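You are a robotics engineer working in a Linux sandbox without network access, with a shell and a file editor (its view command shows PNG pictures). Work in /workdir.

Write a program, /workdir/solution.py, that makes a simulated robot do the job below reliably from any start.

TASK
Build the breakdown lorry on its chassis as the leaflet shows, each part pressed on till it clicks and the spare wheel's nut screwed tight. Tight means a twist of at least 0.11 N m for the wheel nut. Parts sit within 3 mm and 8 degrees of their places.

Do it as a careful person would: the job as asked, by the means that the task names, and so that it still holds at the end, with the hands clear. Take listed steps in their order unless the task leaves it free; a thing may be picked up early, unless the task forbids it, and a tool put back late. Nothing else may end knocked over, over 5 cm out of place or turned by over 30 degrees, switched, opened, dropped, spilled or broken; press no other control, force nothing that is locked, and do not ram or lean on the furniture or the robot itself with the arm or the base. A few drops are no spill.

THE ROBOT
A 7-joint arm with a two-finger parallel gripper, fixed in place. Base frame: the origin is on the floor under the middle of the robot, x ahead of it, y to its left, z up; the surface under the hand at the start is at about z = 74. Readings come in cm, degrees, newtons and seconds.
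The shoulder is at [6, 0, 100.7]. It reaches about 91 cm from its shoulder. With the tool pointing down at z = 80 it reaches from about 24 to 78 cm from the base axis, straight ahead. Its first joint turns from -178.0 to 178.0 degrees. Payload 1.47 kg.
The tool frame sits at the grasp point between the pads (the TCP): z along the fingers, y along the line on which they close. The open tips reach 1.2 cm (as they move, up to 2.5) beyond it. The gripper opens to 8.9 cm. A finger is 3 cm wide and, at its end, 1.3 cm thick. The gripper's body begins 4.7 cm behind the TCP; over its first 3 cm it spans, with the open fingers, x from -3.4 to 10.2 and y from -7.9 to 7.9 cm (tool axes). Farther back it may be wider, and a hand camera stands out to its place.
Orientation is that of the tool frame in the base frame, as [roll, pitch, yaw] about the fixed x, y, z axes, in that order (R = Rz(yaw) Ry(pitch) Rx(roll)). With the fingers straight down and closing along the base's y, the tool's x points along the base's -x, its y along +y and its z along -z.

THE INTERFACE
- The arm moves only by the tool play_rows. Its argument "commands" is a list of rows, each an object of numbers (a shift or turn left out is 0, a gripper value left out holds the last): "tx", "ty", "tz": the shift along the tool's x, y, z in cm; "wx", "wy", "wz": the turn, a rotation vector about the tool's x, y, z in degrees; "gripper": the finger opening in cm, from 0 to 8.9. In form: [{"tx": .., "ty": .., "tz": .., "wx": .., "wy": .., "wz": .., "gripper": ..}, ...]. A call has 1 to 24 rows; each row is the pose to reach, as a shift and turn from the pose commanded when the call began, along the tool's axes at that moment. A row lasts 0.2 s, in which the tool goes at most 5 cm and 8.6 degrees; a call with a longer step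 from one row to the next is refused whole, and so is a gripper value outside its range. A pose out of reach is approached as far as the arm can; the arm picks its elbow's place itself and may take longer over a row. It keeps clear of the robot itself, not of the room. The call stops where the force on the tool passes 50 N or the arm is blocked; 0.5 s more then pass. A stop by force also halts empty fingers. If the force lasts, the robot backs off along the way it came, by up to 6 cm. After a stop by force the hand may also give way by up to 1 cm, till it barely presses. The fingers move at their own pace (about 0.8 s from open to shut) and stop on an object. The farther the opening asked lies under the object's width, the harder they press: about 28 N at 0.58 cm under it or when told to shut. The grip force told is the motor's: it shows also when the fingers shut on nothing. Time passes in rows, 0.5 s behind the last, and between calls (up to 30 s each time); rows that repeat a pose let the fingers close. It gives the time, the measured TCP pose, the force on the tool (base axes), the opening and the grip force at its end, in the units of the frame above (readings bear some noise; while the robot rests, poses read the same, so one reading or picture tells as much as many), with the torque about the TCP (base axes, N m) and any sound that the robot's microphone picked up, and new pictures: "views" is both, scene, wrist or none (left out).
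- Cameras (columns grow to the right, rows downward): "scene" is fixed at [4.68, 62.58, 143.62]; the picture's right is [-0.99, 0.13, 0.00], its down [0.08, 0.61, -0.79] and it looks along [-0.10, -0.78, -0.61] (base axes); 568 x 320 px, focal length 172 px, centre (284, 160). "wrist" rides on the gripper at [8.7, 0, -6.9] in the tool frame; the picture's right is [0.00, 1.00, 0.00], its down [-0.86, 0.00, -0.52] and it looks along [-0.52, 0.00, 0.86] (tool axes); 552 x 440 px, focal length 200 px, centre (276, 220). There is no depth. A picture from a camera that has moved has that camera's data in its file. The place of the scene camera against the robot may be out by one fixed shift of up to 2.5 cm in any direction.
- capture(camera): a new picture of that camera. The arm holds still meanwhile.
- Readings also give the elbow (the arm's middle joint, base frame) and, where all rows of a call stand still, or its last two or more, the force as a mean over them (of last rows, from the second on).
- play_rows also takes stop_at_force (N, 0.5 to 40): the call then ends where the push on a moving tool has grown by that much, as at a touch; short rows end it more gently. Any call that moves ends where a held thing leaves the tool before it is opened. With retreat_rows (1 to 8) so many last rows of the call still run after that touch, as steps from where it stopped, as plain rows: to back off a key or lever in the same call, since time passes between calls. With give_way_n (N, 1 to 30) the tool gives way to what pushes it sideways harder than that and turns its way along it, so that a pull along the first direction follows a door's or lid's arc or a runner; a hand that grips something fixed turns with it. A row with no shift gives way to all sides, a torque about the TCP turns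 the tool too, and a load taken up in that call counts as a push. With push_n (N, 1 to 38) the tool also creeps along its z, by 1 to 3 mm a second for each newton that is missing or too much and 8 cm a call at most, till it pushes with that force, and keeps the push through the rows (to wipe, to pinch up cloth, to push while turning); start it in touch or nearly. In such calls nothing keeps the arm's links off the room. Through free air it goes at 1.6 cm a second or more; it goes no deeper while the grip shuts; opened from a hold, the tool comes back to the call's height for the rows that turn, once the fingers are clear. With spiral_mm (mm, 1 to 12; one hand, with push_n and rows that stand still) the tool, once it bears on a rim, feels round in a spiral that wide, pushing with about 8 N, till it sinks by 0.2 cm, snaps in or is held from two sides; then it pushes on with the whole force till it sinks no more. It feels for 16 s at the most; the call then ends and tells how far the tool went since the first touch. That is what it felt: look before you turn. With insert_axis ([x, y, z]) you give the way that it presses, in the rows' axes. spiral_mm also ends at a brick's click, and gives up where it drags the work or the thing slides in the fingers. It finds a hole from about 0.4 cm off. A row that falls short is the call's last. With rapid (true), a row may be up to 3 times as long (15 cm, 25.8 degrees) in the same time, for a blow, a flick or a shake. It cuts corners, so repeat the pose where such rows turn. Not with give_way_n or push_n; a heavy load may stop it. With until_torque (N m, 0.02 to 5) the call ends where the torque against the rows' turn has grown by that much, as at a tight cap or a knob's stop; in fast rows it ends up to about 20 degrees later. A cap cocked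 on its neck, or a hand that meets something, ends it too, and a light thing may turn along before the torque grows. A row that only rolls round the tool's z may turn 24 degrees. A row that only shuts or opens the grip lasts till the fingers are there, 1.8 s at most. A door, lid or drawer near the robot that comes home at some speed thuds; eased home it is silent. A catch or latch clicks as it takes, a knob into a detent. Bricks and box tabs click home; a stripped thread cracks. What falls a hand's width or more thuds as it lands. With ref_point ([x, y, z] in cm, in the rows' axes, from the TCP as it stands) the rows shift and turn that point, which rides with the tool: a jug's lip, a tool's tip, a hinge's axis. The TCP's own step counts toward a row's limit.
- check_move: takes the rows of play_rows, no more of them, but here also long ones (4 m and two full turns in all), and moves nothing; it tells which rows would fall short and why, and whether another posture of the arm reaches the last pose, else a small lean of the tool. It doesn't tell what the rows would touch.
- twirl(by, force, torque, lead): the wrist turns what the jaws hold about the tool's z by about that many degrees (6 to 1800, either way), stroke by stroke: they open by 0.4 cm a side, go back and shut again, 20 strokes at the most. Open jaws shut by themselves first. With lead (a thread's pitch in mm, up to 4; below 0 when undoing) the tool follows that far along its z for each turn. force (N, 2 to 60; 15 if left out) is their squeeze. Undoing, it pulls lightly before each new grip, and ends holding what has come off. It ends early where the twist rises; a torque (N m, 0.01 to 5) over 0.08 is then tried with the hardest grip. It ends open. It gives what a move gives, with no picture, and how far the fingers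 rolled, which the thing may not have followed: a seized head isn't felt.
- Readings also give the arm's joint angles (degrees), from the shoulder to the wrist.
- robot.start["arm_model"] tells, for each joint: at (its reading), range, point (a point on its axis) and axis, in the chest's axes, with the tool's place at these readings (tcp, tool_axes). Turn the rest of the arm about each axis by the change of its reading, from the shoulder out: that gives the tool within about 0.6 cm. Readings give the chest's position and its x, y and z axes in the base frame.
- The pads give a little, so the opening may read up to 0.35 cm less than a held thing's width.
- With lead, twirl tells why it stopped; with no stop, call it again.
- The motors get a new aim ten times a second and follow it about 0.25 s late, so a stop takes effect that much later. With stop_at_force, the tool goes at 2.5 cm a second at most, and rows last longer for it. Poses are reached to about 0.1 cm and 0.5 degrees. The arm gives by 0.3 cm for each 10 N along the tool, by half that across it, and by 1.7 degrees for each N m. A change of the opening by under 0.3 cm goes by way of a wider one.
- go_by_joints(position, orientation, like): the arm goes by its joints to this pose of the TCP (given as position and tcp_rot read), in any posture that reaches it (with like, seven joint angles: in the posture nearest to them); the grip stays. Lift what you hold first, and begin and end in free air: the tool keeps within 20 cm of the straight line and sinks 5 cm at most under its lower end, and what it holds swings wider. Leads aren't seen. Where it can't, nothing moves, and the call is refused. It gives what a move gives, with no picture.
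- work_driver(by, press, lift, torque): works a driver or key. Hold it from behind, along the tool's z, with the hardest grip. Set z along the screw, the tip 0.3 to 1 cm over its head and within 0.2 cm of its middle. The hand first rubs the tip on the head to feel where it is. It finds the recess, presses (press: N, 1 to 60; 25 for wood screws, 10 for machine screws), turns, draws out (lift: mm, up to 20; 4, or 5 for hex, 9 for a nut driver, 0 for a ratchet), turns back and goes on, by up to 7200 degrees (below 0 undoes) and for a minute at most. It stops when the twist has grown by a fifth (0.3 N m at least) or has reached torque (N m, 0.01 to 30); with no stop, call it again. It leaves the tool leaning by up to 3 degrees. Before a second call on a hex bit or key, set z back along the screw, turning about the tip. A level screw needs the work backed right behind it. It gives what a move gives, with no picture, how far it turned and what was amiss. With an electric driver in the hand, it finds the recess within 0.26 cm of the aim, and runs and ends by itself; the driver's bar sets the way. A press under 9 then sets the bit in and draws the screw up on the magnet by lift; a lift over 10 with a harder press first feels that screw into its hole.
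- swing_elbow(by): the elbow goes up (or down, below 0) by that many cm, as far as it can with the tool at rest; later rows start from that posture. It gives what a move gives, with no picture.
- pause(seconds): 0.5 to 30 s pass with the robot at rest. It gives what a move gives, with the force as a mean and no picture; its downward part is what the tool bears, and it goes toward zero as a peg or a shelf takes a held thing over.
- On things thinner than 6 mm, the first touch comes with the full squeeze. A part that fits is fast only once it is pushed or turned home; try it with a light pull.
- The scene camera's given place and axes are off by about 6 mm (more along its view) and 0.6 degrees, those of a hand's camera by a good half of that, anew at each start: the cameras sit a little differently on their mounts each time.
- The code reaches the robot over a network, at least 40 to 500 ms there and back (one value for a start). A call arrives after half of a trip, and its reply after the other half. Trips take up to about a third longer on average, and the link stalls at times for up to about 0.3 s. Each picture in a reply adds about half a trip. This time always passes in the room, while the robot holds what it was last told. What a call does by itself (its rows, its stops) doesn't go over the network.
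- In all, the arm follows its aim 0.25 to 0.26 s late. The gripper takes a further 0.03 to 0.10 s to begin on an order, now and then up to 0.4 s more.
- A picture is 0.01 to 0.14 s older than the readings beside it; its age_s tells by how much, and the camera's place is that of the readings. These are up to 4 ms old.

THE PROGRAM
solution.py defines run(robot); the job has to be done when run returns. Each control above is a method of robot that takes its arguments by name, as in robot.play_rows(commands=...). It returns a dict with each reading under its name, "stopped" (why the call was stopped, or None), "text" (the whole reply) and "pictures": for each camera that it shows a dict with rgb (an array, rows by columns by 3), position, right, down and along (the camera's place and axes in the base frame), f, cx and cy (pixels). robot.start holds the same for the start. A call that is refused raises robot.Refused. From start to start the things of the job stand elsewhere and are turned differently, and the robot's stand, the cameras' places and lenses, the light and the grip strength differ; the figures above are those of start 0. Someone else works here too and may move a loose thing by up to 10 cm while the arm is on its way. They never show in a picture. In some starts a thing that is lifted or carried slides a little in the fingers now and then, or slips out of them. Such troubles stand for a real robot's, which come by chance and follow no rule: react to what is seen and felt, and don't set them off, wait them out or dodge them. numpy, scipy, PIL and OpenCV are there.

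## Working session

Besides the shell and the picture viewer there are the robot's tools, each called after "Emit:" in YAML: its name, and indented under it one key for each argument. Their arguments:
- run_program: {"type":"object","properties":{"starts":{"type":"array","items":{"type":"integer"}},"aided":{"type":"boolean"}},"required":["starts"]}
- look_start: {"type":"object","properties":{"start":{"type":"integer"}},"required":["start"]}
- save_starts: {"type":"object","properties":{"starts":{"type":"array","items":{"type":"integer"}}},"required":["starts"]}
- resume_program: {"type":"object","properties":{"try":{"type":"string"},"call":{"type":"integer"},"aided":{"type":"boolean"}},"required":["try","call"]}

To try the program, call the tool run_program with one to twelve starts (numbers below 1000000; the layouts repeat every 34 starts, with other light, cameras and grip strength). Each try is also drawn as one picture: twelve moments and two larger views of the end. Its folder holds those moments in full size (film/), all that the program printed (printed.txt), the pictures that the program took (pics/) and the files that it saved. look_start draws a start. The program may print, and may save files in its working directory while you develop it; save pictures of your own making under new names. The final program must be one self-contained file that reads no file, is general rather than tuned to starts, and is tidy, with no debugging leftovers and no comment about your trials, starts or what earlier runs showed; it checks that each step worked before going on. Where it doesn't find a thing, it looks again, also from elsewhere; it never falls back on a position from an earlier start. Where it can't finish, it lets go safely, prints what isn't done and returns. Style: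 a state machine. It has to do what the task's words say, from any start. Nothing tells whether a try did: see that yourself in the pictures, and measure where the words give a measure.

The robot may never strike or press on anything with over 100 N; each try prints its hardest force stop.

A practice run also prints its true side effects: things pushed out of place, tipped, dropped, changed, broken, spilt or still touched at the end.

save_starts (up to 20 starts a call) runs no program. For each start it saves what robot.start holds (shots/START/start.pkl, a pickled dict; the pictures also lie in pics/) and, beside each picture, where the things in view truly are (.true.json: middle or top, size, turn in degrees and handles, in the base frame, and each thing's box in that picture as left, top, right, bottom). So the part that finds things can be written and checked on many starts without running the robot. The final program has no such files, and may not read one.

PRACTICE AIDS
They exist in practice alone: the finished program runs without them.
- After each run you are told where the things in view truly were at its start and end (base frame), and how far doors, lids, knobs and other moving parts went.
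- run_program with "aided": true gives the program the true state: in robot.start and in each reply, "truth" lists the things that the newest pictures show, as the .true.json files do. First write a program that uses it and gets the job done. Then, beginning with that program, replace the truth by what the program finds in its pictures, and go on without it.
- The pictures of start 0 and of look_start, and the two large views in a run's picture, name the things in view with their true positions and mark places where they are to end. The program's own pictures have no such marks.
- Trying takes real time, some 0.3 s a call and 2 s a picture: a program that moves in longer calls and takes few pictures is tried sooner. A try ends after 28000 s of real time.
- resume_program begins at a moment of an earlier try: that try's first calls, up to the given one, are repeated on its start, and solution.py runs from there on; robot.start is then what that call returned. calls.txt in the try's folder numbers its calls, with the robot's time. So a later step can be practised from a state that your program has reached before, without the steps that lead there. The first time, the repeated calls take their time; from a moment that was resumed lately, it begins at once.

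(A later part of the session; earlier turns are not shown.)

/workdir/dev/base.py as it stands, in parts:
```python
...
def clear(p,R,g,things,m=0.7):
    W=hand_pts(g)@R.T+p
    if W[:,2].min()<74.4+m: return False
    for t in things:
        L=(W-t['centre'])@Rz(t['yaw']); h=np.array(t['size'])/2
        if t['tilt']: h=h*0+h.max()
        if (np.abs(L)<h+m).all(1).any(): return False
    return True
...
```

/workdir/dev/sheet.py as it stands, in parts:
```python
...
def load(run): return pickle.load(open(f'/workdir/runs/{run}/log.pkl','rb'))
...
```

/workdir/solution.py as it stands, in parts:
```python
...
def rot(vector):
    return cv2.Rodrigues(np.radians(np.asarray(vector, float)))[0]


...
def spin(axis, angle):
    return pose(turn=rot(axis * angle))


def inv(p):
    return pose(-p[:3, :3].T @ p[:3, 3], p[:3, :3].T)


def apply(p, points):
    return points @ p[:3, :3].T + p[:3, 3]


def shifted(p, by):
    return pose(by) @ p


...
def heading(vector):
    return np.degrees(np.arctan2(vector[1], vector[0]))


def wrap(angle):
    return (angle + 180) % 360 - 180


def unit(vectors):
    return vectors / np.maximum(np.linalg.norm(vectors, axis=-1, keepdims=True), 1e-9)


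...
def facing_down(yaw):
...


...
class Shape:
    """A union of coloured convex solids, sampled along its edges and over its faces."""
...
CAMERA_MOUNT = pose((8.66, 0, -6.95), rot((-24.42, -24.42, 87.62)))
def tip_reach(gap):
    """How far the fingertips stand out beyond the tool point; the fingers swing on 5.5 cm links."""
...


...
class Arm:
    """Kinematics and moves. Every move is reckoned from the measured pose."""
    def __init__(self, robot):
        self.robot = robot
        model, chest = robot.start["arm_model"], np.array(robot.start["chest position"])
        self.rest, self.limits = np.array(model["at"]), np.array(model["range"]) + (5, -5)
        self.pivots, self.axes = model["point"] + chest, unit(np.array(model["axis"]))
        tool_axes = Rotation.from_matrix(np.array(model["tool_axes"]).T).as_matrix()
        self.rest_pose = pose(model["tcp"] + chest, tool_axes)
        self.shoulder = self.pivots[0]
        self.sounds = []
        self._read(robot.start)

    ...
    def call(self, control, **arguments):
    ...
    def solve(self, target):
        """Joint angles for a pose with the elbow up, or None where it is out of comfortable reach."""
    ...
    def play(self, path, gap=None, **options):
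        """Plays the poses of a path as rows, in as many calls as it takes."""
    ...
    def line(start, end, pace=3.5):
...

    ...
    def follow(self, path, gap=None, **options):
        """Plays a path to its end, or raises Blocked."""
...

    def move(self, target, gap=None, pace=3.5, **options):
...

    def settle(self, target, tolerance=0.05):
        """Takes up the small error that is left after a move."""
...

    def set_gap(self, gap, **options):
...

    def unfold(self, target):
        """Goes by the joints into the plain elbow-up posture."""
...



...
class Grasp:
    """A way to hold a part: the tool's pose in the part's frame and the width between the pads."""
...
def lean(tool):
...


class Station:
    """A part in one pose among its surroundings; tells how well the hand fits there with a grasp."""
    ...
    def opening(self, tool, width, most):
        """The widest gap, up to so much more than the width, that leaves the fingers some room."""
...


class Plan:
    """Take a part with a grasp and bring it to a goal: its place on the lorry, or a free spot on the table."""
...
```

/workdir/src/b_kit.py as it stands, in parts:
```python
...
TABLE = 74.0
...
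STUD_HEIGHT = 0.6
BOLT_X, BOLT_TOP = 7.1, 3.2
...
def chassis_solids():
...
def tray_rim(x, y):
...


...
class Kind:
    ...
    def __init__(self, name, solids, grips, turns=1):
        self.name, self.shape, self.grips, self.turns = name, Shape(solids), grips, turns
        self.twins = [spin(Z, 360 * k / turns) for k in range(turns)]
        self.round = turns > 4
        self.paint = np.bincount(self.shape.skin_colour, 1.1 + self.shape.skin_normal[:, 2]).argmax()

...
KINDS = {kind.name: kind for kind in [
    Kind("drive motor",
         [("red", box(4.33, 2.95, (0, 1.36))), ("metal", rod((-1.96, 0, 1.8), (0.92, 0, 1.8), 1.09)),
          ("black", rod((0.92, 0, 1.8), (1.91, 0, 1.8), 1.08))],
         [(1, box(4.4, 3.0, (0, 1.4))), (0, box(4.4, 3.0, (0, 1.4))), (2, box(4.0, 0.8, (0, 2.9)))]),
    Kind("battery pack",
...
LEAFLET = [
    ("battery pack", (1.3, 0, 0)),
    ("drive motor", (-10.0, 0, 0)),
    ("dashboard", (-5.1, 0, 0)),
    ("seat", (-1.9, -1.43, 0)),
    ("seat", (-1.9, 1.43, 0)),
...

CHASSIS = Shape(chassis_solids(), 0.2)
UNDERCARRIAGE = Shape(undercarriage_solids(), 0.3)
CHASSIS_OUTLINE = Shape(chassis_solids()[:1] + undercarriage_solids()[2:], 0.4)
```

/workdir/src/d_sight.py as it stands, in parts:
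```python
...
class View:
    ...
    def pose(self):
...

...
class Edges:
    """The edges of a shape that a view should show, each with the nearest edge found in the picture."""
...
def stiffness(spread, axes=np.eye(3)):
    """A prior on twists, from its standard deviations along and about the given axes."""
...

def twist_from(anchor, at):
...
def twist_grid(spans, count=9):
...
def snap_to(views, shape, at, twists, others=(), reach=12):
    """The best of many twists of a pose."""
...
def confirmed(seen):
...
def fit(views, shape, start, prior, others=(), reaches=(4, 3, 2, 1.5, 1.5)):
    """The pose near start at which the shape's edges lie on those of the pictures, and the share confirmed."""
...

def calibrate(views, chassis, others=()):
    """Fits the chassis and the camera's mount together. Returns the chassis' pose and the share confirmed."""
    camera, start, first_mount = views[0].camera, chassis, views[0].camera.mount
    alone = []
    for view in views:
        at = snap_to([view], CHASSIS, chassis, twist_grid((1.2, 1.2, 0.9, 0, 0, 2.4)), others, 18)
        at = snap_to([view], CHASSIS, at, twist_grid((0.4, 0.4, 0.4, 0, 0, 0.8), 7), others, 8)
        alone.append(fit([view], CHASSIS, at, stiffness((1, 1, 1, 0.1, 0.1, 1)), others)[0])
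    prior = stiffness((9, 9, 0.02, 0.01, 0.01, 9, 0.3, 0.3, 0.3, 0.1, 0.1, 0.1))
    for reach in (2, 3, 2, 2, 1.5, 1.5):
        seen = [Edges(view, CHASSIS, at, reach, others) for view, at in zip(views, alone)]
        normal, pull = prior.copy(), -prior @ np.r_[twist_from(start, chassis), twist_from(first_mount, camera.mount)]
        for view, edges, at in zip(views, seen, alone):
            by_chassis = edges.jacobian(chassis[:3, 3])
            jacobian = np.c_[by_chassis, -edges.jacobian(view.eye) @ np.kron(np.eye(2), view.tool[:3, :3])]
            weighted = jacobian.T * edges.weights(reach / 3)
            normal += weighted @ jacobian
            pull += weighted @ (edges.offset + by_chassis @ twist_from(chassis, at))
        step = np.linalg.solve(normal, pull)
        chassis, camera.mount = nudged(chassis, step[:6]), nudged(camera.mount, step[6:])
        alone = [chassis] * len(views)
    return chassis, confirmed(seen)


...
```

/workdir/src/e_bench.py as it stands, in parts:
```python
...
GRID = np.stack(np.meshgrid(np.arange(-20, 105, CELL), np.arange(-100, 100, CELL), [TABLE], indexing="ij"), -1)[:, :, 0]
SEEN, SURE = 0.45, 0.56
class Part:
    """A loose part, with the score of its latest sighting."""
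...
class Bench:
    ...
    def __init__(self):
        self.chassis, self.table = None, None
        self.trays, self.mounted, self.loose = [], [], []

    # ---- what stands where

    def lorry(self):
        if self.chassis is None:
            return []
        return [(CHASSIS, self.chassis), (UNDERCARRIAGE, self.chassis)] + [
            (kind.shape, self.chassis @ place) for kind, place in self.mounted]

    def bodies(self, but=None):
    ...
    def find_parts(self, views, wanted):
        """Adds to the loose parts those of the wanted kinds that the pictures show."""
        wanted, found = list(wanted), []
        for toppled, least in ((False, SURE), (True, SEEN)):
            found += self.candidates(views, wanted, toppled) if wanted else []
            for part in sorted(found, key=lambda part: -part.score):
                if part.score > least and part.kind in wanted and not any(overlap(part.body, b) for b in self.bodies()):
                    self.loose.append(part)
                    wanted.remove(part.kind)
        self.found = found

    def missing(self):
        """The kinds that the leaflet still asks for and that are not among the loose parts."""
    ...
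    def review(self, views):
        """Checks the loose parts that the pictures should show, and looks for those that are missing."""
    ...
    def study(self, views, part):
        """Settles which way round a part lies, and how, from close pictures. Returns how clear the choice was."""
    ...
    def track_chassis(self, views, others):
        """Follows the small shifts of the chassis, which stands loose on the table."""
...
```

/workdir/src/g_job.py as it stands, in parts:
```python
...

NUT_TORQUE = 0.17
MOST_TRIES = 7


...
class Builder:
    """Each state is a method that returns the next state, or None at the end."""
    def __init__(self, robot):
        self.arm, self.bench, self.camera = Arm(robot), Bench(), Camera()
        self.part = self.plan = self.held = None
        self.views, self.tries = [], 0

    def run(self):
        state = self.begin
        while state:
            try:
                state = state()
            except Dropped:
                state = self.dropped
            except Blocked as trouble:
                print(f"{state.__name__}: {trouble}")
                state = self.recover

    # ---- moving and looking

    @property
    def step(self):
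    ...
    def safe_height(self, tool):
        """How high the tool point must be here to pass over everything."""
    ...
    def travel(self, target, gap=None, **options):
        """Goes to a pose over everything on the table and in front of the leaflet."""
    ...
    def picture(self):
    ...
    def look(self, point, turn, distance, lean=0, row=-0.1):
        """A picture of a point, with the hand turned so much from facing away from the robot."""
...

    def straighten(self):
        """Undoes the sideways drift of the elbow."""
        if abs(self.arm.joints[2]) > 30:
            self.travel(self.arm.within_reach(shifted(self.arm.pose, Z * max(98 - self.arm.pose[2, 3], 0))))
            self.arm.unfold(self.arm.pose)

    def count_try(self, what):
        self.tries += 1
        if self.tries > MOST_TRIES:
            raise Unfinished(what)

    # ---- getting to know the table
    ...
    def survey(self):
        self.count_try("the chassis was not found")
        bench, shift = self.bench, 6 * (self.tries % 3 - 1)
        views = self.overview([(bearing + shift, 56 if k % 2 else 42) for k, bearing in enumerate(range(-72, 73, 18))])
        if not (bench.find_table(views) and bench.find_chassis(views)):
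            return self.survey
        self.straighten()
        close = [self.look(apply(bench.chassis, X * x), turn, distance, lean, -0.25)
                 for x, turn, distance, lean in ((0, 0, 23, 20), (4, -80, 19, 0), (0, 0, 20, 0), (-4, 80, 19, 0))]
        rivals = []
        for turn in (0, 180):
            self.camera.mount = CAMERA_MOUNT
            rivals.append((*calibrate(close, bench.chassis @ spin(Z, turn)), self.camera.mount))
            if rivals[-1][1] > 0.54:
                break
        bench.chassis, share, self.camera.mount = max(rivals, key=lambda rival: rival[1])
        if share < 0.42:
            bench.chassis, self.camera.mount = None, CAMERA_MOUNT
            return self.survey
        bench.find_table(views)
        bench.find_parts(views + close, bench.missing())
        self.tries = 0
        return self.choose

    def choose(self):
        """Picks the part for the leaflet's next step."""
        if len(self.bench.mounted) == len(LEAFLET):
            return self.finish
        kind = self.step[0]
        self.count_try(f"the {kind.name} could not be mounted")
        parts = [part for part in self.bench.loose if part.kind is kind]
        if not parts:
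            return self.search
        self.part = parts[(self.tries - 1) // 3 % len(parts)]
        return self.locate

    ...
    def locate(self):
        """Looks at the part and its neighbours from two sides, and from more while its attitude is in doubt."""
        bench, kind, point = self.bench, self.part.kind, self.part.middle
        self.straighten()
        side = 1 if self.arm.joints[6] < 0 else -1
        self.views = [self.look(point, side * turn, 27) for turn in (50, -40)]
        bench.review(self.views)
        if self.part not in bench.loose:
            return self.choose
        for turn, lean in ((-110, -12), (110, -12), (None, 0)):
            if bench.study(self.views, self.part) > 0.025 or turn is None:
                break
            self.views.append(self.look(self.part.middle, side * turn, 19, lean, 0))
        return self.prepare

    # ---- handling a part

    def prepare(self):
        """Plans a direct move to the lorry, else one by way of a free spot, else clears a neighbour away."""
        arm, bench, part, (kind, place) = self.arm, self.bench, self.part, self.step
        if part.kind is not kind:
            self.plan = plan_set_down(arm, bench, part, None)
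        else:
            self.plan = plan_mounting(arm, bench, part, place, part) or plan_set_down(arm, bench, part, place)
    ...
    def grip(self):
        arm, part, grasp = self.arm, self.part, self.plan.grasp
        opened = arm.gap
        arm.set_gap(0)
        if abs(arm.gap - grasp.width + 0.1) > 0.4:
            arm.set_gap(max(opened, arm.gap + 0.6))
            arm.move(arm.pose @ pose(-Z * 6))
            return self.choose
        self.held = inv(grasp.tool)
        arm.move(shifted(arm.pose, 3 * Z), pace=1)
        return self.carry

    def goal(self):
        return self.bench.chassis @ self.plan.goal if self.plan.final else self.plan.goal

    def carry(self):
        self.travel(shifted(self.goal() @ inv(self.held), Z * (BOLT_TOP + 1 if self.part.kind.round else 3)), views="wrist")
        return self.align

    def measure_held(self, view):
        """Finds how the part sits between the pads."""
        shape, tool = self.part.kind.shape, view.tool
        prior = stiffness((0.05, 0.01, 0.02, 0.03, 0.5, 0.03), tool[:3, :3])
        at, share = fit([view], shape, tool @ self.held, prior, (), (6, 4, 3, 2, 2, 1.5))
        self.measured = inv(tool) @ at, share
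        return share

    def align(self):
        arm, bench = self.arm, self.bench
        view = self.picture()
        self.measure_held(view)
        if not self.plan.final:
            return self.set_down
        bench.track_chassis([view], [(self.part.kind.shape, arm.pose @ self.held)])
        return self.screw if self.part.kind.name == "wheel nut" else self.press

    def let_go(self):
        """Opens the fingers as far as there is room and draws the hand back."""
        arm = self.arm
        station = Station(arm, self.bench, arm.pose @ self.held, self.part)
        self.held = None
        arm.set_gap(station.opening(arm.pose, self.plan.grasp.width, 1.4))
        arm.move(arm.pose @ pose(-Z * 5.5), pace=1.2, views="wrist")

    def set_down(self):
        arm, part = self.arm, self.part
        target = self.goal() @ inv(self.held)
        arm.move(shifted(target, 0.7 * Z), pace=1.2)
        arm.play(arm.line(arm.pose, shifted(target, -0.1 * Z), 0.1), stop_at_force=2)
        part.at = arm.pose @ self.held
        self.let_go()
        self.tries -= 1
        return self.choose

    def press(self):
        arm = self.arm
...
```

```bash
cd /workdir && cat dev/z_debug.py dev/lib.py dev/build.sh dev/t_plan.py dev/up.py; ls runs/010_start17; tail -20 runs/010_start17/calls.txt | cut -c1-250
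```

```text
# ===================== dev only
import pickle as _pk, time as _tm, traceback as _tb
np.set_printoptions(precision=2, suppress=True, linewidth=200)
_LOG, _OUT, _B = [], [], []
_TN = {'lorry seat': 'seat', 'lorry cab': 'cab', 'front bumper': 'bumper', 'lorry bonnet': 'bonnet'}
_OX = {'dashboard': -.36, 'bumper': .15, 'bonnet': .07, 'crane jib': -1.3}
def note(*a): _OUT.append(' '.join(str(x) for x in a))
def _true(b, kind, near):
    T = [t for t in b.arm.reply.get('truth', []) if _TN.get(t['name'], t['name']) == kind.name]
    if not T: return None
    t = min(T, key=lambda t: np.linalg.norm(np.array(t['centre']) - apply(near, kind.shape.middle))); R = rot(Z * t['yaw'])
    at = pose(np.array([*t['centre'][:2], t['foot_top_z'][0]]) + R @ (X * _OX.get(kind.name, 0)), R)
    d = min(((wrap(heading(near[:, 0]) - heading((at @ w)[:, 0]))) for w in kind.twins), key=abs)
    return f"est-true {near[:3, 3] - at[:3, 3]} {0 if kind.round else d:.1f} tilt {t['tilt']}"
_call = Arm.call
def _logged(self, control, **a):
    t0 = _tm.time()
    try: return _call(self, control, **a)
    finally:
        r = self.reply; _B[0].calls += 1; _B[0].wait += _tm.time() - t0
        if r.get('stopped') or r.get('heard') or 'left the tool' in r['text']: note('     !', _B[0].calls, control, r.get('stopped'), r.get('heard'), r['ft_force'], 'LEFT' * ('left the tool' in r['text']))
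Arm.call = _logged
_pic = Builder.picture
def _picture(self):
    v = _pic(self); import copy
    _LOG.append(dict(state=self.state, call=self.calls, jpg=cv2.imencode('.png', v.rgb)[1], f=v.f, tool=v.tool, gap=v.gap, truth=self.arm.reply.get('truth'), mount=self.camera.mount, held=self.held,
                     part=self.part and (self.part.kind.name, self.part.at), chassis=self.bench.chassis, loose=[(p.kind.name, p.at, p.score) for p in self.bench.loose],
                     mounted=[(k.name, p) for k, p in self.bench.mounted], trays=[(r.high, a) for r, a in self.bench.trays]))
    return v
Builder.picture = _picture
def _wrap(name):
    f = getattr(Builder, name)
    def g(b):
        b.state = name; p = b.part; ch = b.bench.chassis; before = {id(q): q for q in b.bench.loose}
        try: nxt = f(b)
        except Exception as e:
            note(f'[{b.calls} {b.arm.reply["t"]:.0f}s] {name} RAISED {e!r}'); raise
        x = ''
        if name == 'survey' and b.bench.chassis is not None: x = f"{b.bench.chassis[:3, 3]} {heading(b.bench.chassis[:, 0]):.1f} mount {twist_from(CAMERA_MOUNT, b.camera.mount)} missing {[k.name for k in b.bench.missing()]}"
        if name == 'choose' and b.part: x = f'==== {b.part.kind.name} try {b.tries}'
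        if name in ('locate', 'search', 'dropped'):
            now = {id(q): q for q in b.bench.loose}
            x = ' '.join([f'-{q.kind.name}' for i, q in before.items() if i not in now] + [f'+{q.kind.name}{q.middle}up{q.at[2, 2]:.1f}s{q.score:.2f}' for i, q in now.items() if i not in before])
        if name == 'locate' and nxt == b.prepare: x += f" views {len(b.views)} scores {np.array([r.score for r in getattr(b.bench, 'rivals', [])])} up {p.at[2, 2]:.2f} {_true(b, p.kind, p.at)}"
        if name == 'prepare' and b.plan: g_ = b.plan.grasp; x = f"final {b.plan.final} w {g_.width:.1f} q {g_.quality:.2f} lean {lean(p.at @ g_.tool):.0f} tip {apply(g_.tool, Z * tip_reach(g_.width))}"
        if name == 'grip': x = f"gap {b.arm.gap} force {b.arm.reply['finger_force']}"
        if name == 'align' and b.held is not None: x = f"held {twist_from(inv(b.plan.grasp.tool), b.measured[0])} share {b.measured[1]:.2f} chassis {twist_from(ch, b.bench.chassis)[[0, 1, 5]]} {_true(b, p.kind, b.arm.pose @ b.held)}"
        if name in ('press', 'screw'): x = f"{b.arm.sounds} {_true(b, p.kind, b.goal())}"
        if x or nxt is None or name not in ('carry', 'check', 'approach', 'begin') or name == 'approach' and nxt != b.grip: note(f'[{b.calls} {b.arm.reply["t"]:.0f}s] {name}>{nxt and nxt.__name__} {x}')
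        return nxt
    g.__name__ = name; setattr(Builder, name, g)
for _n in 'begin survey choose search locate prepare approach grip carry align set_down press screw check dropped recover finish inspect'.split():
    if hasattr(Builder, _n): _wrap(_n)
_init = Builder.__init__
def _i(self, robot):
    self.calls = self.wait = 0; self.state = ''; _B[:] = [self]; _init(self, robot)
Builder.__init__ = _i
_run = run
def run(robot):
    t0 = _tm.time()
    try: _run(robot)
    except Exception: note(_tb.format_exc()); print(_tb.format_exc()[-400:])
    b = _B[0]
    open('trace.txt', 'w').write('\n'.join(_OUT) + '\n'); _pk.dump(_LOG, open('views.pkl', 'wb'))
    print(f'mounted {len(b.bench.mounted)} pics {len(_LOG)} real {_tm.time() - t0:.0f}s waiting {b.wait:.0f}s')
import sys,glob,pickle,time,os
sys.path.insert(0,'/workdir/dev')
from sheet import tile
for _f in sorted(glob.glob('/workdir/src/[a-y]_*.py')): exec(compile(open(_f).read(),_f,'exec'))
np.set_printoptions(precision=2,suppress=True,linewidth=190)
TN={'lorry seat':'seat','lorry cab':'cab','front bumper':'bumper','lorry bonnet':'bonnet'}
OX={'dashboard':-.36,'bumper':.15,'bonnet':.07,'crane jib':-1.3}
def toolof(r): return pose(r['position'],Rotation.from_euler('xyz',r['tcp_rot'],degrees=True).as_matrix())
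def mkview(cam,r): return View(cam,r['pictures']['wrist'],toolof(r),r['finger_gap'])
def truepose(t):
    n=TN.get(t['name'],t['name']); R=rot(Z*t['yaw'])
    if n=='lorry chassis': return pose((*t['centre'][:2],80.6),R)
    return pose(np.array([*t['centre'][:2],t['foot_top_z'][0]])+R@(X*OX.get(n,0)),R)
def truths(L):
    T={}
    for _,r in L:
        for t in r.get('truth',[]): T[(t['name'],tuple(np.round(t['centre'])))]=t
    return list(T.values())
def datasets():
    for f in sorted(glob.glob('/workdir/runs/00[89]_*/log.pkl'),key=lambda f:int(f.split('start')[1].split('/')[0])):
        yield int(f.split('start')[1].split('/')[0]),pickle.load(open(f,'rb'))
def overlay(v,things,S=2,box=None,gamma=.8):
    x0,y0,x1,y1=box or (0,0,552,440)
    im=cv2.warpAffine(v.rgb[:,:,::-1],np.array([[S,0,-x0*S],[0,S,-y0*S]],float),(int((x1-x0)*S),int((y1-y0)*S)),flags=cv2.INTER_CUBIC)
    im=(255*(im/255.)**gamma).astype(np.uint8)
    for sh,at in things:
        i,o=sh.edges_seen(apply(inv(at),v.eye)); P=apply(at,sh.edge[i]); ok=v.shows(P)
        for p,k in zip((v.project(P)[ok]-(x0,y0))*S,o[ok]): cv2.circle(im,(int(p[0]*16),int(p[1]*16)),11,(255,255,0) if k else (0,255,0),-1,cv2.LINE_AA,4)
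    return im
def zoom(v,things,size=240,pad=10):
    sh,at=things[0]; uv=v.project(apply(at,sh.vertices)); c=(uv.min(0)+uv.max(0))/2; h=(uv.max(0)-uv.min(0)).max()/2+pad
    return cv2.resize(overlay(v,things,size/2/h,(*(c-h),*(c+h))),(size,size))
#!/bin/sh
cd /workdir
if [ "$1" = final ]; then cat src/[a-g]_*.py > solution.py; else cat src/[a-g]_*.py dev/z_debug.py > solution.py; fi
python -c "import solution" && wc -l solution.py
from lib import *
import json
class R: pass
def layout(s):
    st=pickle.load(open(f'/workdir/shots/{s}/start.pkl','rb')); T={}
    for f in glob.glob(f'/workdir/shots/{s}/pics/*.true.json'):
        d=json.load(open(f)); d=d if isinstance(d,list) else d.get('things',d)
        for t in d: T[(t['name'],tuple(t['centre']))]=t
    T=list(T.values()); r=R(); r.start=st; arm=Arm(r); B=Bench()
    stacks=sorted([t['centre'] for t in T if t['name']=='exhaust stack'],key=lambda c:-c[1])
    yaw=-45 if s==9 else -90; R_=rot(Z*yaw); c=np.array([*stacks[0][:2],80.6])-R_@(22.5,-14,0)
    ch=[t for t in T if t['name']=='lorry chassis']
    if ch and np.linalg.norm(c[:2]-ch[0]['centre'][:2])>.3: print('chassis guess off',c,ch[0]['centre'])
    B.chassis=truepose(ch[0]) if ch else pose(c,R_)
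    B.trays=[(tray_rim(13,12.5),B.chassis@pose((x,-5,-6.6))) for x in(-31,31)]
    for t in T:
        n=TN.get(t['name'],t['name'])
        if n in KINDS:
            at=truepose(t)
            if t['tilt']:
                k=KINDS[n]; rest=k.rests[1 if n=='light bar' else 2]; at=spin(Z,t['yaw']+(180 if n=='dashboard' else 0)-heading(rest[:,1])+90)@rest; at=shifted(at,np.r_[t['centre'][:2]-apply(at,k.shape.middle)[:2],74])
            B.loose.append(Part(KINDS[n],at))
    B.table=(np.abs(apply(inv(B.chassis),GRID)[...,:2]-(0,5))<(56,35)).all(2)
    return arm,B
if __name__=='__main__':
  for s in map(int,sys.argv[1:]):
    arm,B=layout(s); out=[]; t0=time.time()
    for n,pl in LEAFLET:
        c=[p for p in B.loose if p.kind.name==n]
        if not c: B.mounted.append((KINDS[n],pose(pl))); continue
        part=c[0]; P=plan_mounting(arm,B,part,pose(pl),part)
        for _ in range(3):
            if P is not None: break
            t1=time.time(); Q=plan_set_down(arm,B,part,pose(pl))
            out.append(f'[{n} r={np.hypot(*(part.at[:2,3]-(6,0))):.0f} '+('STUCK]' if Q is None else f'lean {lean(part.at@Q.grasp.tool):.0f}->{lean(Q.goal@Q.grasp.tool):.0f} tilt {between(Q.goal[:3,2],Z):.0f} {time.time()-t1:.0f}s]'))
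            if Q is None: break
            part.at=Q.goal
            if between(Q.goal[:3,2],Z)<25: part.at=pose((*Q.goal[:2,3],B.floor(Q.goal[:3,3])),aligning(Q.goal[:3,2],Z)@Q.goal[:3,:3])
            P=plan_mounting(arm,B,part,pose(pl),part)
        if P is None: pass
        else:
            g=P.grasp; tl=B.chassis@P.goal@g.tool; loc=P.goal@g.tool; tip=apply(loc,Z*tip_reach(g.width))-pl
            if len(sys.argv)==2: print(n.ljust(14),'w %.1f q %.2f lean %.0f toolx %4.0f'%(g.width,g.quality,lean(tl),heading(loc[:,0])),'tip',tip,'room %.2f %.2f'%(Station(arm,B,part.at,part).clearance(part.at@g.tool,g.width,g.width+.6),Station(arm,B,B.chassis@P.goal,part).clearance(tl,g.width,g.width+.6)))
            elif g.quality<0 or lean(tl)>1: out.append(f'{n} q={g.quality:.1f} lean {lean(tl):.0f}')
        B.loose.remove(part); B.mounted.append((part.kind,pose(pl)))
    print(s,'%.0fs'%(time.time()-t0),'; '.join(out))
import sys,cv2,numpy as np
# up.py out scale rot file[:x0,y0,x1,y1] ...
out=sys.argv[1]; sc=float(sys.argv[2]); rot=int(sys.argv[3]); ncol=int(sys.argv[4]); ims=[]
for f in sys.argv[5:]:
    box=None
    if ':' in f: f,b=f.split(':'); box=list(map(int,b.split(',')))
    im=cv2.imread(f)
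    if box: im=im[box[1]:box[3],box[0]:box[2]]
    im=cv2.resize(im,None,fx=sc,fy=sc,interpolation=cv2.INTER_CUBIC if sc>1 else cv2.INTER_AREA)
    im=np.ascontiguousarray(np.rot90(im,rot))
    cv2.putText(im,f.split('/')[-1][:-4],(3,14),0,0.45,(255,0,255),1)
    ims.append(im)
H=max(i.shape[0] for i in ims); W=max(i.shape[1] for i in ims)
ims=[cv2.copyMakeBorder(i,0,H-i.shape[0],0,W-i.shape[1],0) for i in ims]
while len(ims)%ncol: ims.append(np.zeros_like(ims[0]))
cv2.imwrite(out,np.vstack([np.hstack(ims[i:i+ncol]) for i in range(0,len(ims),ncol)]))
calls.txt
film
film.png
pics
printed.txt
solution.py
trace.txt
views.pkl
276 573.2 s play_rows
277 574.2 s play_rows
278 575.2 s play_rows
279 576.2 s play_rows
280 577.2 s play_rows
281 604.8 s twirl
282 605.6 s play_rows
283 633.6 s twirl
284 634.4 s play_rows
285 654.4 s twirl
286 655.2 s play_rows
287 683.0 s twirl
288 683.9 s play_rows
289 711.7 s twirl
290 712.5 s play_rows
291 713.8 s play_rows
292 715.6 s play_rows
293 717.2 s play_rows
294 718.8 s play_rows
295 720.3 s play_rows
```

View /workdir/runs/010_start17/film.png

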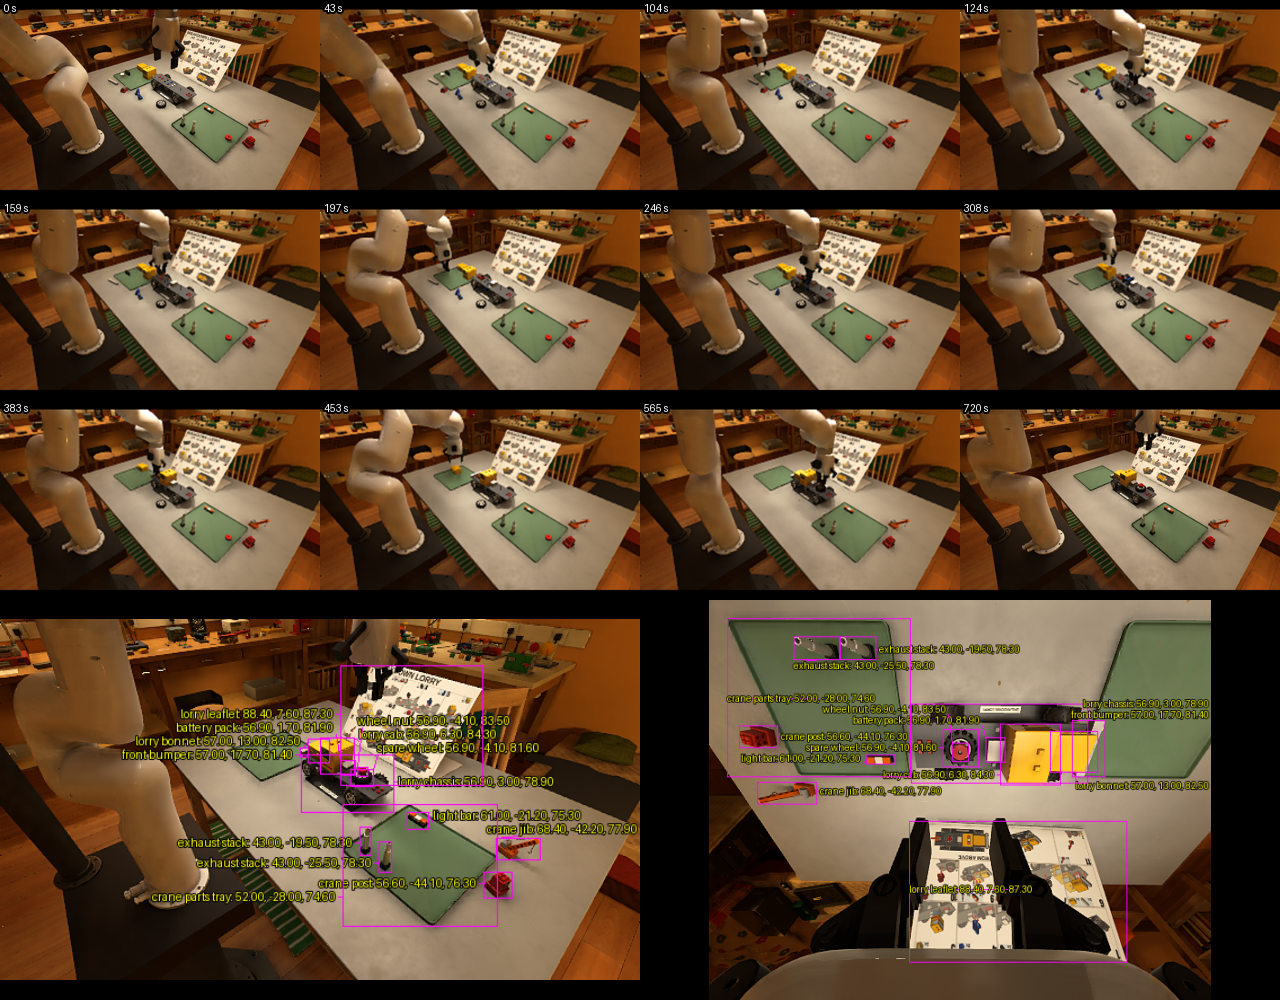

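```bash
cd /workdir && cat runs/010_start17/printed.txt; ls runs/010_start17/film; cat > /tmp/a.py <<'E'
import pickle
L=pickle.load(open('/workdir/runs/010_start17/views.pkl','rb'))
for i,d in enumerate(L): print(i,d['state'],d['call'],d['part'] and d['part'][0], end=' | ')
E
python /tmp/a.py
```

```text
locate: out of reach
locate: out of reach
locate: out of reach
locate: out of reach
Not done: the arm is blocked
mounted 10 pics 65 real 1010s waiting 919s
00_0s.png
01_43s.png
02_104s.png
03_124s.png
04_159s.png
05_197s.png
06_246s.png
07_308s.png
08_383s.png
09_453s.png
10_565s.png
11_720s.png
0 survey 2 None | 1 survey 3 None | 2 survey 4 None | 3 survey 5 None | 4 survey 6 None | 5 survey 7 None | 6 survey 8 None | 7 survey 9 None | 8 survey 10 None | 9 survey 11 None | 10 survey 12 None | 11 survey 13 None | 12 survey 14 None | 13 locate 15 battery pack | 14 locate 16 battery pack | 15 locate 17 battery pack | 16 approach 19 battery pack | 17 align 25 battery pack | 18 locate 39 drive motor | 19 locate 40 drive motor | 20 approach 41 drive motor | 21 align 49 drive motor | 22 locate 63 dashboard | 23 locate 64 dashboard | 24 approach 65 dashboard | 25 align 73 dashboard | 26 locate 86 seat | 27 locate 87 seat | 28 approach 89 seat | 29 align 97 seat | 30 locate 109 seat | 31 locate 110 seat | 32 approach 111 seat | 33 align 119 seat | 34 locate 133 cab | 35 locate 134 cab | 36 approach 135 cab | 37 align 143 cab | 38 locate 157 bumper | 39 locate 158 bumper | 40 locate 159 bumper | 41 locate 162 bumper | 42 approach 163 bumper | 43 align 168 bumper | 44 locate 182 bonnet | 45 locate 183 bonnet | 46 locate 184 bonnet | 47 locate 187 bonnet | 48 approach 189 bonnet | 49 locate 191 bonnet | 50 locate 192 bonnet | 51 locate 193 bonnet | 52 locate 194 bonnet | 53 locate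 195 bonnet | 54 locate 198 bonnet | 55 approach 200 bonnet | 56 align 208 bonnet | 57 locate 221 spare wheel | 58 locate 222 spare wheel | 59 approach 223 spare wheel | 60 align 229 spare wheel | 61 locate 254 wheel nut | 62 locate 255 wheel nut | 63 approach 256 wheel nut | 64 align 264 wheel nut | 
```

```bash
cd /workdir && cp -r src /tmp/src_old && python - <<'E'
import re
def sub(f,a,b,c=1):
    s=open(f).read(); assert s.count(a)>=1,(f,a); open(f,'w').write(s.replace(a,b) if c==0 else s.replace(a,b,c))
# kinds keep their solids; the lorry is one shape
sub('src/b_kit.py','''        self.name, self.shape, self.grips, self.turns = name, Shape(solids), grips, turns
''','''        self.name, self.solids, self.shape, self.grips, self.turns = name, solids, Shape(solids), grips, turns
''')
sub('src/b_kit.py','''CHASSIS = Shape(chassis_solids(), 0.2)
''','''WHEEL, NUT = KINDS["spare wheel"], KINDS["wheel nut"]
''')
sub('src/d_sight.py','''def calibrate(views, chassis, others=()):
    """Fits the chassis and the camera's mount together. Returns the chassis' pose and the share confirmed."""''','''def calibrate(views, lorry, chassis):
    """Fits the lorry and the camera's mount together. Returns the chassis' pose and the share confirmed."""''')
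sub('src/d_sight.py','snap_to([view], CHASSIS, chassis, twist_grid((1.2, 1.2, 0.9, 0, 0, 2.4)), others, 18)','snap_to([view], lorry, chassis, twist_grid((1.2, 1.2, 0.9, 0, 0, 2.4)), reach=18)')
sub('src/d_sight.py','snap_to([view], CHASSIS, at, twist_grid((0.4, 0.4, 0.4, 0, 0, 0.8), 7), others, 8)','snap_to([view], lorry, at, twist_grid((0.4, 0.4, 0.4, 0, 0, 0.8), 7), reach=8)')
sub('src/d_sight.py','fit([view], CHASSIS, at, stiffness((1, 1, 1, 0.1, 0.1, 1)), others)','fit([view], lorry, at, stiffness((1, 1, 1, 0.1, 0.1, 1)))')
sub('src/d_sight.py','Edges(view, CHASSIS, at, reach, others) for view, at in zip','Edges(view, lorry, at, reach) for view, at in zip')
sub('src/e_bench.py','''        self.trays, self.mounted, self.loose = [], [], []
''','''        self.trays, self.mounted, self.loose = [], [], []
        self.built = Shape(chassis_solids(), 0.2)

    def mount(self, part, place):
        """Counts a loose part to the lorry."""
        self.loose.remove(part)
        self.mounted.append((part.kind, place))
        self.built = Shape(chassis_solids() + [(colour, apply(at, corners)) for kind, at in self.mounted
                                               for colour, corners in kind.solids], 0.2)
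''')
sub('src/e_bench.py','''        if self.chassis is None:
            return []
        return [(CHASSIS, self.chassis), (UNDERCARRIAGE, self.chassis)] + [
            (kind.shape, self.chassis @ place) for kind, place in self.mounted]
''','''        return [] if self.chassis is None else [(self.built, self.chassis), (UNDERCARRIAGE, self.chassis)]
''')
sub('src/e_bench.py','CHASSIS, ','self.built, ',0)
sub('src/e_bench.py','''        self.found = found
''','')
E
grep -n "CHASSIS\b" src/*.py dev/t_*.py | head -20
python - <<'E'
s=open('/workdir/src/g_job.py').read()
head=s[:s.index('    # ---- handling a part')]
head=head.replace('''NUT_TORQUE = 0.17
MOST_TRIES = 7
''','''NUT_TORQUE, NUT_PITCH = 0.15, 1.0
MOST_TRIES = 8
''')
head=head.replace('''        self.views, self.tries = [], 0
''','''        self.views, self.tries, self.presses = [], 0, 0
''')
head=head.replace('''            except Blocked as trouble:
                print(f"{state.__name__}: {trouble}")
                state = self.recover
''','''            except Blocked as trouble:
                print(f"{state.__name__}: {trouble}")
                state = self.recover
            except Unfinished as reason:
                print(f"Giving up: {reason}.")
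                state = self.give_up
''')
a=head.index('    def straighten(self):'); b=head.index('    def count_try')
head=head[:a]+'''    def straighten(self):
        """Undoes the sideways drift of the elbow and the winding of the wrist."""
        arm = self.arm
        if abs(arm.joints[2]) > 30 or arm.solve(arm.pose) is None:
            outward = (arm.pose[:3, 3] - arm.shoulder) * (1, 1, 0)
            home = arm.shoulder + unit(outward) * np.clip(np.linalg.norm(outward), 40, 52)
            lifted = shifted(arm.pose, Z * max(self.safe_height(arm.pose) - arm.pose[2, 3], 0))
            arm.play(arm.line(arm.pose, lifted) + arm.line(lifted, pose(home, lifted[:3, :3])))
            arm.unfold(pose(home, facing_down(heading(outward))))

'''+head[b:]
head=head.replace('calibrate(close, bench.chassis @ spin(Z, turn))','calibrate(close, bench.built, bench.chassis @ spin(Z, turn))')
head=head.replace('''        if len(self.bench.mounted) == len(LEAFLET):
            return self.finish''','''        if len(self.bench.mounted) == len(LEAFLET):
            return self.inspect''')
head=head.replace('''        bench, kind, point = self.bench, self.part.kind, self.part.middle
''','''        bench, point = self.bench, self.part.middle
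''')
head=head.replace('''            if bench.study(self.views, self.part) > 0.025 or turn is None:
                break
            self.views.append(self.look(self.part.middle, side * turn, 19, lean, 0))
        return self.prepare
''','''            if bench.study(self.views, self.part) > 0.025 or turn is None:
                break
            self.views.append(self.look(self.part.middle, side * turn, 19, lean, 0))
        return self.prepare if self.part.score > SEEN - 0.03 else self.choose
''')
mid=s[s.index('    # ---- handling a part'):s.index('    def goal(self):')]
mid=mid.replace('''        self.held = inv(grasp.tool)
''','''        self.held, self.presses = inv(grasp.tool), 0
''')
tail='''    def carry(self):
        hover = shifted(self.target(), Z * (BOLT_TOP + 1 if self.part.kind.round else 3))
        self.arm.sounds.clear()
        self.travel(hover, views="wrist")
        return self.align

    def target(self):
        """The tool's pose with the held part at its goal."""
        return (self.bench.chassis @ self.plan.goal if self.plan.final else self.plan.goal) @ inv(self.held)

    def height(self):
        return self.arm.pose[2, 3] - self.target()[2, 3]

    def align(self):
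        """Finds how the part sits between the pads, and where the lorry stands now."""
        view = self.picture()
        self.held = pose_in_hand(view, self.part.kind, self.held)
        if not self.plan.final:
            return self.set_down
        if not self.bench.track_chassis([view], [(self.part.kind.shape, view.tool @ self.held)]):
            print("The lorry is not where it was.")
        return self.press

    def lower(self, depth, force):
        """Lowers the part slowly to a depth under its goal, or until it bears with the force."""
        self.arm.play(self.arm.line(self.arm.pose, shifted(self.target(), -depth * Z), 0.11), stop_at_force=force)

    def seated(self):
        """Whether the wheel is down on the deck, the nut is on its thread, or any other part has clicked."""
        if self.part.kind.round:
            return self.height() < (0.35 if self.part.kind is WHEEL else 0.85)
        return any("snap" in sound for sound in self.arm.sounds)

    def press(self):
        arm, kind = self.arm, self.part.kind
        lead = BOLT_TOP - self.step[1][2, 3] if kind.round else STUD_HEIGHT
        start = shifted(self.target(), Z * (lead + 0.35))
        arm.follow(arm.line(arm.pose, start, 0.6), stop_at_force=8)
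        arm.settle(start, 0.03)
        self.lower(0.12, 4 if kind is NUT else 8)
        if not self.seated() and self.height() < 0.35:
            self.lower(0.7, 15)
        return self.feel if not self.seated() else self.screw if kind is NUT else self.release

    def feel(self):
        """Feels round for the studs or the bolt that the part has missed."""
        arm = self.arm
        arm.play([arm.pose] * 2, push_n=12, spiral_mm=3, insert_axis=(-arm.pose[2, :3]).tolist())
        return self.back_off if not self.seated() else self.screw if self.part.kind is NUT else self.release

    def back_off(self):
        """Lifts a part that has not gone home, to aim anew or to take a new grip."""
        arm = self.arm
        arm.play(arm.line(arm.pose, shifted(arm.pose, 1.2 * Z), 0.15))
        self.presses += 1
        return self.carry if self.presses < 2 else self.put_back

    def put_back(self):
        self.plan = Plan(self.plan.grasp, self.part.at, False)
        self.tries += 1
        return self.carry

    def screw(self):
        """Turns the nut until its twist has risen to the torque."""
        arm = self.arm
        for _ in range(4):
            reply = arm.call("twirl", by=1200, force=15, torque=NUT_TORQUE, lead=NUT_PITCH)
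            note(reply['text'].replace('\\n', ' | '), {k: v for k, v in reply.items() if k not in ('text', 'truth', 'pictures')}, self.height())
            if reply["stopped"] or self.height() < -0.15 or 'rose' in reply['text'] or 'twist' in reply['text']:
                break
        return self.release

    def let_go(self):
        """Opens the fingers as far as there is room and draws the hand back."""
        arm = self.arm
        station = Station(arm, self.bench, arm.pose @ self.held, self.part)
        self.held = None
        arm.set_gap(station.opening(arm.pose, self.plan.grasp.width, 1.4))
        arm.move(arm.pose @ pose(-Z * 5.5), pace=1.2, views="wrist")

    def release(self):
        self.bench.mount(self.part, self.plan.goal)
        self.tries = 0
        self.let_go()
        self.picture()
        return self.choose

    def set_down(self):
        arm = self.arm
        arm.follow(arm.line(arm.pose, shifted(self.target(), 0.8 * Z), 0.6), stop_at_force=8)
        self.lower(0.15, 3)
        self.part.at = arm.pose @ self.held
        self.let_go()
        self.tries -= 1
        return self.choose

    def inspect(self):
        """Looks at the finished lorry, which leaves the hand well clear of it."""
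        self.straighten()
        views = [self.look(self.bench.chassis[:3, 3], turn, 30) for turn in (50, -50)]
        return None

    # ---- troubles

    def dropped(self):
        """Looks for the part under the place where it left the fingers."""
        self.held = None
        self.bench.loose.remove(self.part)
        point = np.r_[self.arm.pose[:2, 3], TABLE + 2]
        self.bench.review([self.look(point, turn, 33) for turn in (50, -40)])
        return self.choose

    def recover(self):
        """Draws back after a move that was stopped."""
        self.count_try("the arm is blocked")
        arm = self.arm
        arm.play(arm.line(arm.pose, shifted(arm.pose, 5 * (Z if self.held is not None else -arm.pose[:3, 2])), 1))
        if self.held is not None:
            return self.carry if self.tries < 4 or not self.plan.final else self.put_back
        return self.survey if self.bench.table is None or self.bench.chassis is None else self.choose

    def give_up(self):
        return None


def run(robot):
    Builder(robot).run()
'''
open('/workdir/src/g_job.py','w').write(head+mid+tail)
open('/workdir/src/d_sight.py','a').write('''

def pose_in_hand(view, kind, held):
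    """How a part sits between the pads, in which it may have slid or swung since it was taken."""
    shape, tool = kind.shape, view.tool
    prior = stiffness((0.05, 0.01, 0.05, 0.03, 0.5, 0.03), tool[:3, :3])
    at, share = fit([view], shape, tool @ held, prior, (), (6, 4, 3, 2, 2, 1.5))
    note('     held', twist_from(held, inv(tool) @ at), '%.2f' % share)
    return held
''')
E
cat > dev/z_debug.py <<'E'


# ===================== dev only
import pickle as _pk, time as _tm, traceback as _tb, base64 as _b64, zlib as _zl
np.set_printoptions(precision=2, suppress=True, linewidth=200)
_LOG, _OUT, _B, _SNAP = [], [], [], []
_RESUME = None
_TN = {'lorry seat': 'seat', 'lorry cab': 'cab', 'front bumper': 'bumper', 'lorry bonnet': 'bonnet'}
_OX = {'dashboard': -.36, 'bumper': .15, 'bonnet': .07, 'crane jib': -1.3}
def note(*a):
    _OUT.append(' '.join(str(x) for x in a))
    with open('trace.txt', 'a') as f: f.write(_OUT[-1] + '\n')
def _true(b, kind, near):
    T = [t for t in b.arm.reply.get('truth', []) if _TN.get(t['name'], t['name']) == kind.name]
    if not T: return ''
    t = min(T, key=lambda t: np.linalg.norm(np.array(t['centre']) - apply(near, kind.shape.middle))); R = rot(Z * t['yaw'])
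    at = pose(np.array([*t['centre'][:2], t['foot_top_z'][0]]) + R @ (X * _OX.get(kind.name, 0)), R)
    d = min(((wrap(heading(near[:, 0]) - heading((at @ w)[:, 0]))) for w in kind.twins), key=abs)
    if t['tilt'] > 45: return f"mid-true {apply(near, kind.shape.middle) - t['centre']} tilt {t['tilt']}"
    return f"est-true {near[:3, 3] - at[:3, 3]} {0 if kind.round else d:.1f} tilt {t['tilt']}"
_call = Arm.call
def _logged(self, control, **a):
    t0 = _tm.time(); before = self.reply
    try: return _call(self, control, **a)
    finally:
        r = self.reply; b = _B[0]; b.calls += r is not before; b.wait += _tm.time() - t0
        if r is not before and (r.get('stopped') or r.get('heard') or 'left the tool' in r['text'] or 'spiral_mm' in a):
            note('     !', b.calls, b.state, r.get('stopped'), r.get('heard'), r['ft_force'], r['position'], 'LEFT' * ('left the tool' in r['text']), r['text'][r['text'].find('chest axes') + 60:][-300:].replace('\n', ' | ') if 'spiral_mm' in a else '')
Arm.call = _logged
def _state(b):
    B = b.bench
    return dict(state=b.state, call=b.calls, mount=b.camera.mount, held=b.held, part=b.part and (b.part.kind.name, b.part.at), index=B.loose.index(b.part) if b.part in B.loose else None,
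                plan=b.plan and (b.plan.grasp.tool, b.plan.grasp.width, b.plan.goal, b.plan.final), tries=b.tries, chassis=B.chassis, loose=[(p.kind.name, p.at, p.score) for p in B.loose],
                mounted=[(k.name, p) for k, p in B.mounted], trays=[(r.high, a) for r, a in B.trays], table=None if B.table is None else _zl.compress(np.packbits(B.table).tobytes()))
def restore(B, d):
    B.chassis = d['chassis']; B.trays = [(tray_rim(*h[:2]), a) for h, a in d['trays']]
    B.table = None if d['table'] is None else np.unpackbits(np.frombuffer(_zl.decompress(d['table']), np.uint8))[:GRID[..., 0].size].reshape(GRID.shape[:2]) > 0
    B.mounted = [(KINDS[n], p) for n, p in d['mounted'][:-1]]
    for n, p in d['mounted'][-1:]: B.loose = [Part(KINDS[n], p)]; B.mount(B.loose[0], p)
    B.loose = [Part(KINDS[n], a, s) for n, a, s in d['loose']]
_pic = Builder.picture
def _picture(self):
    v = _pic(self)
    _LOG.append(dict(_state(self), jpg=cv2.imencode('.png', v.rgb)[1], f=v.f, tool=v.tool, gap=v.gap, truth=self.arm.reply.get('truth')))
    return v
Builder.picture = _picture
def _wrap(name):
    f = getattr(Builder, name)
    def g(b):
        b.state = name; _SNAP.append(_state(b)); p = b.part; ch = b.bench.chassis; before = {id(q): q for q in b.bench.loose}
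        try: nxt = f(b)
        except Exception as e:
            note(f'[{b.calls} {b.arm.reply["t"]:.0f}s] {name} RAISED {e!r}'); raise
        x = ''
        if name == 'survey' and b.bench.chassis is not None: x = f"{b.bench.chassis[:3, 3]} {heading(b.bench.chassis[:, 0]):.1f} mount {twist_from(CAMERA_MOUNT, b.camera.mount)} missing {[k.name for k in b.bench.missing()]}"
        if name == 'choose' and b.part: x = f'==== {b.part.kind.name} try {b.tries}'
        if name in ('locate', 'search', 'dropped'):
            now = {id(q): q for q in b.bench.loose}
            x = ' '.join([f'-{q.kind.name}' for i, q in before.items() if i not in now] + [f'+{q.kind.name}{q.middle}up{q.at[2, 2]:.1f}s{q.score:.2f}' for i, q in now.items() if i not in before])
        if name == 'locate' and p in b.bench.loose: x += f" views {len(b.views)} scores {np.array([r.score for r in getattr(b.bench, 'rivals', [])][:4])} up {p.at[2, 2]:.2f} {_true(b, p.kind, p.at)}"
        if name == 'prepare' and b.plan: g_ = b.plan.grasp; x = f"final {b.plan.final} w {g_.width:.1f} q {g_.quality:.2f} lean {lean(p.at @ g_.tool):.0f} tip {apply(g_.tool, Z * tip_reach(g_.width))}"
        if name == 'grip': x = f"gap {b.arm.gap} force {b.arm.reply['finger_force']}"
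        if name == 'align' and b.held is not None: x = f"chassis {twist_from(ch, b.bench.chassis)[[0, 1, 5]]} {_true(b, p.kind, b.arm.pose @ b.held)}"
        if name in ('press', 'screw', 'feel') and b.held is not None: x = f"off {b.arm.pose[:3, 3] - b.target()[:3, 3]} F {b.arm.force}"
        if name == 'release': x = _true(b, p.kind, b.bench.chassis @ b.plan.goal)
        if x or nxt is None or name not in ('carry', 'approach', 'begin') or name == 'approach' and nxt != b.grip: note(f'[{b.calls} {b.arm.reply["t"]:.0f}s] {name}>{nxt and nxt.__name__} {x}')
        return nxt
    g.__name__ = name; setattr(Builder, name, g)
for _n in 'begin survey choose search locate prepare approach grip carry align set_down press feel back_off put_back screw release check dropped recover give_up inspect'.split():
    if hasattr(Builder, _n): _wrap(_n)
_init = Builder.__init__
def _i(self, robot):
    self.calls = self.wait = 0; self.state = ''; _B[:] = [self]
    d = _RESUME and _pk.loads(_b64.b64decode(_RESUME))
    if d: robot.start.update(d['model']) if 'arm_model' not in robot.start else None
    _init(self, robot); self.model = {k: robot.start[k] for k in ('arm_model', 'chest position')}
    if d:
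        restore(self.bench, d); self.camera.mount, self.held, self.tries, self.calls = d['mount'], d['held'], d['tries'], d['call']
        self.part = None if d['index'] is None else self.bench.loose[d['index']]
        self.plan = d['plan'] and Plan(Grasp(d['plan'][0], d['plan'][1], 0), *d['plan'][2:])
        self.begin = getattr(self, d['state'])
Builder.__init__ = _i
_run = run
def run(robot):
    t0 = _tm.time()
    try: _run(robot)
    except Exception: note(_tb.format_exc()); print(_tb.format_exc()[-400:])
    b = _B[0]
    _pk.dump(_LOG, open('views.pkl', 'wb')); _pk.dump((_SNAP, b.model), open('snaps.pkl', 'wb'))
    print(f'mounted {len(b.bench.mounted)} pics {len(_LOG)} real {_tm.time() - t0:.0f}s waiting {b.wait:.0f}s')
E
cat > dev/resume.py <<'E'
# resume.py run call [state]: appends the builder's state at that call to solution.py
import sys,pickle,base64
S,model=pickle.load(open(f'/workdir/runs/{sys.argv[1]}/snaps.pkl','rb'))
c=[d for d in S if d['call']==int(sys.argv[2]) and (len(sys.argv)<4 or d['state']==sys.argv[3])]
d=dict(c[0],model=model); print(d['state'],d['call'],len(d['mounted']))
open('/workdir/solution.py','a').write(f'_RESUME = {base64.b64encode(pickle.dumps(d))!r}\n')
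E
dev/build.sh
```

```text
dev/t_cal.py:6:    print(s,twist_from(ch,c),twist_from(CAMERA_MOUNT,cam.mount),'%.2f %.1fs'%(sup,time.time()-t0),np.array([np.linalg.norm(fit([v],CHASSIS,c,stiffness((1,1,.001,.01,.01,3)),reaches=(2,1.5,1.5))[0][:2,3]-c[:2,3]) for v in V]))
dev/t_col.py:6:    allp=[(k.shape,p) for k,p in parts]+[(CHASSIS,ch),(UNDERCARRIAGE,ch)]
dev/t_col.py:22:            sh=k.shape if k else CHASSIS; i=sh.skin_seen(apply(inv(q),v.eye)); P=apply(q,sh.skin[i]); ok=v.shows(P,[o for o in allp if o[1] is not p])
1775 solution.py
```

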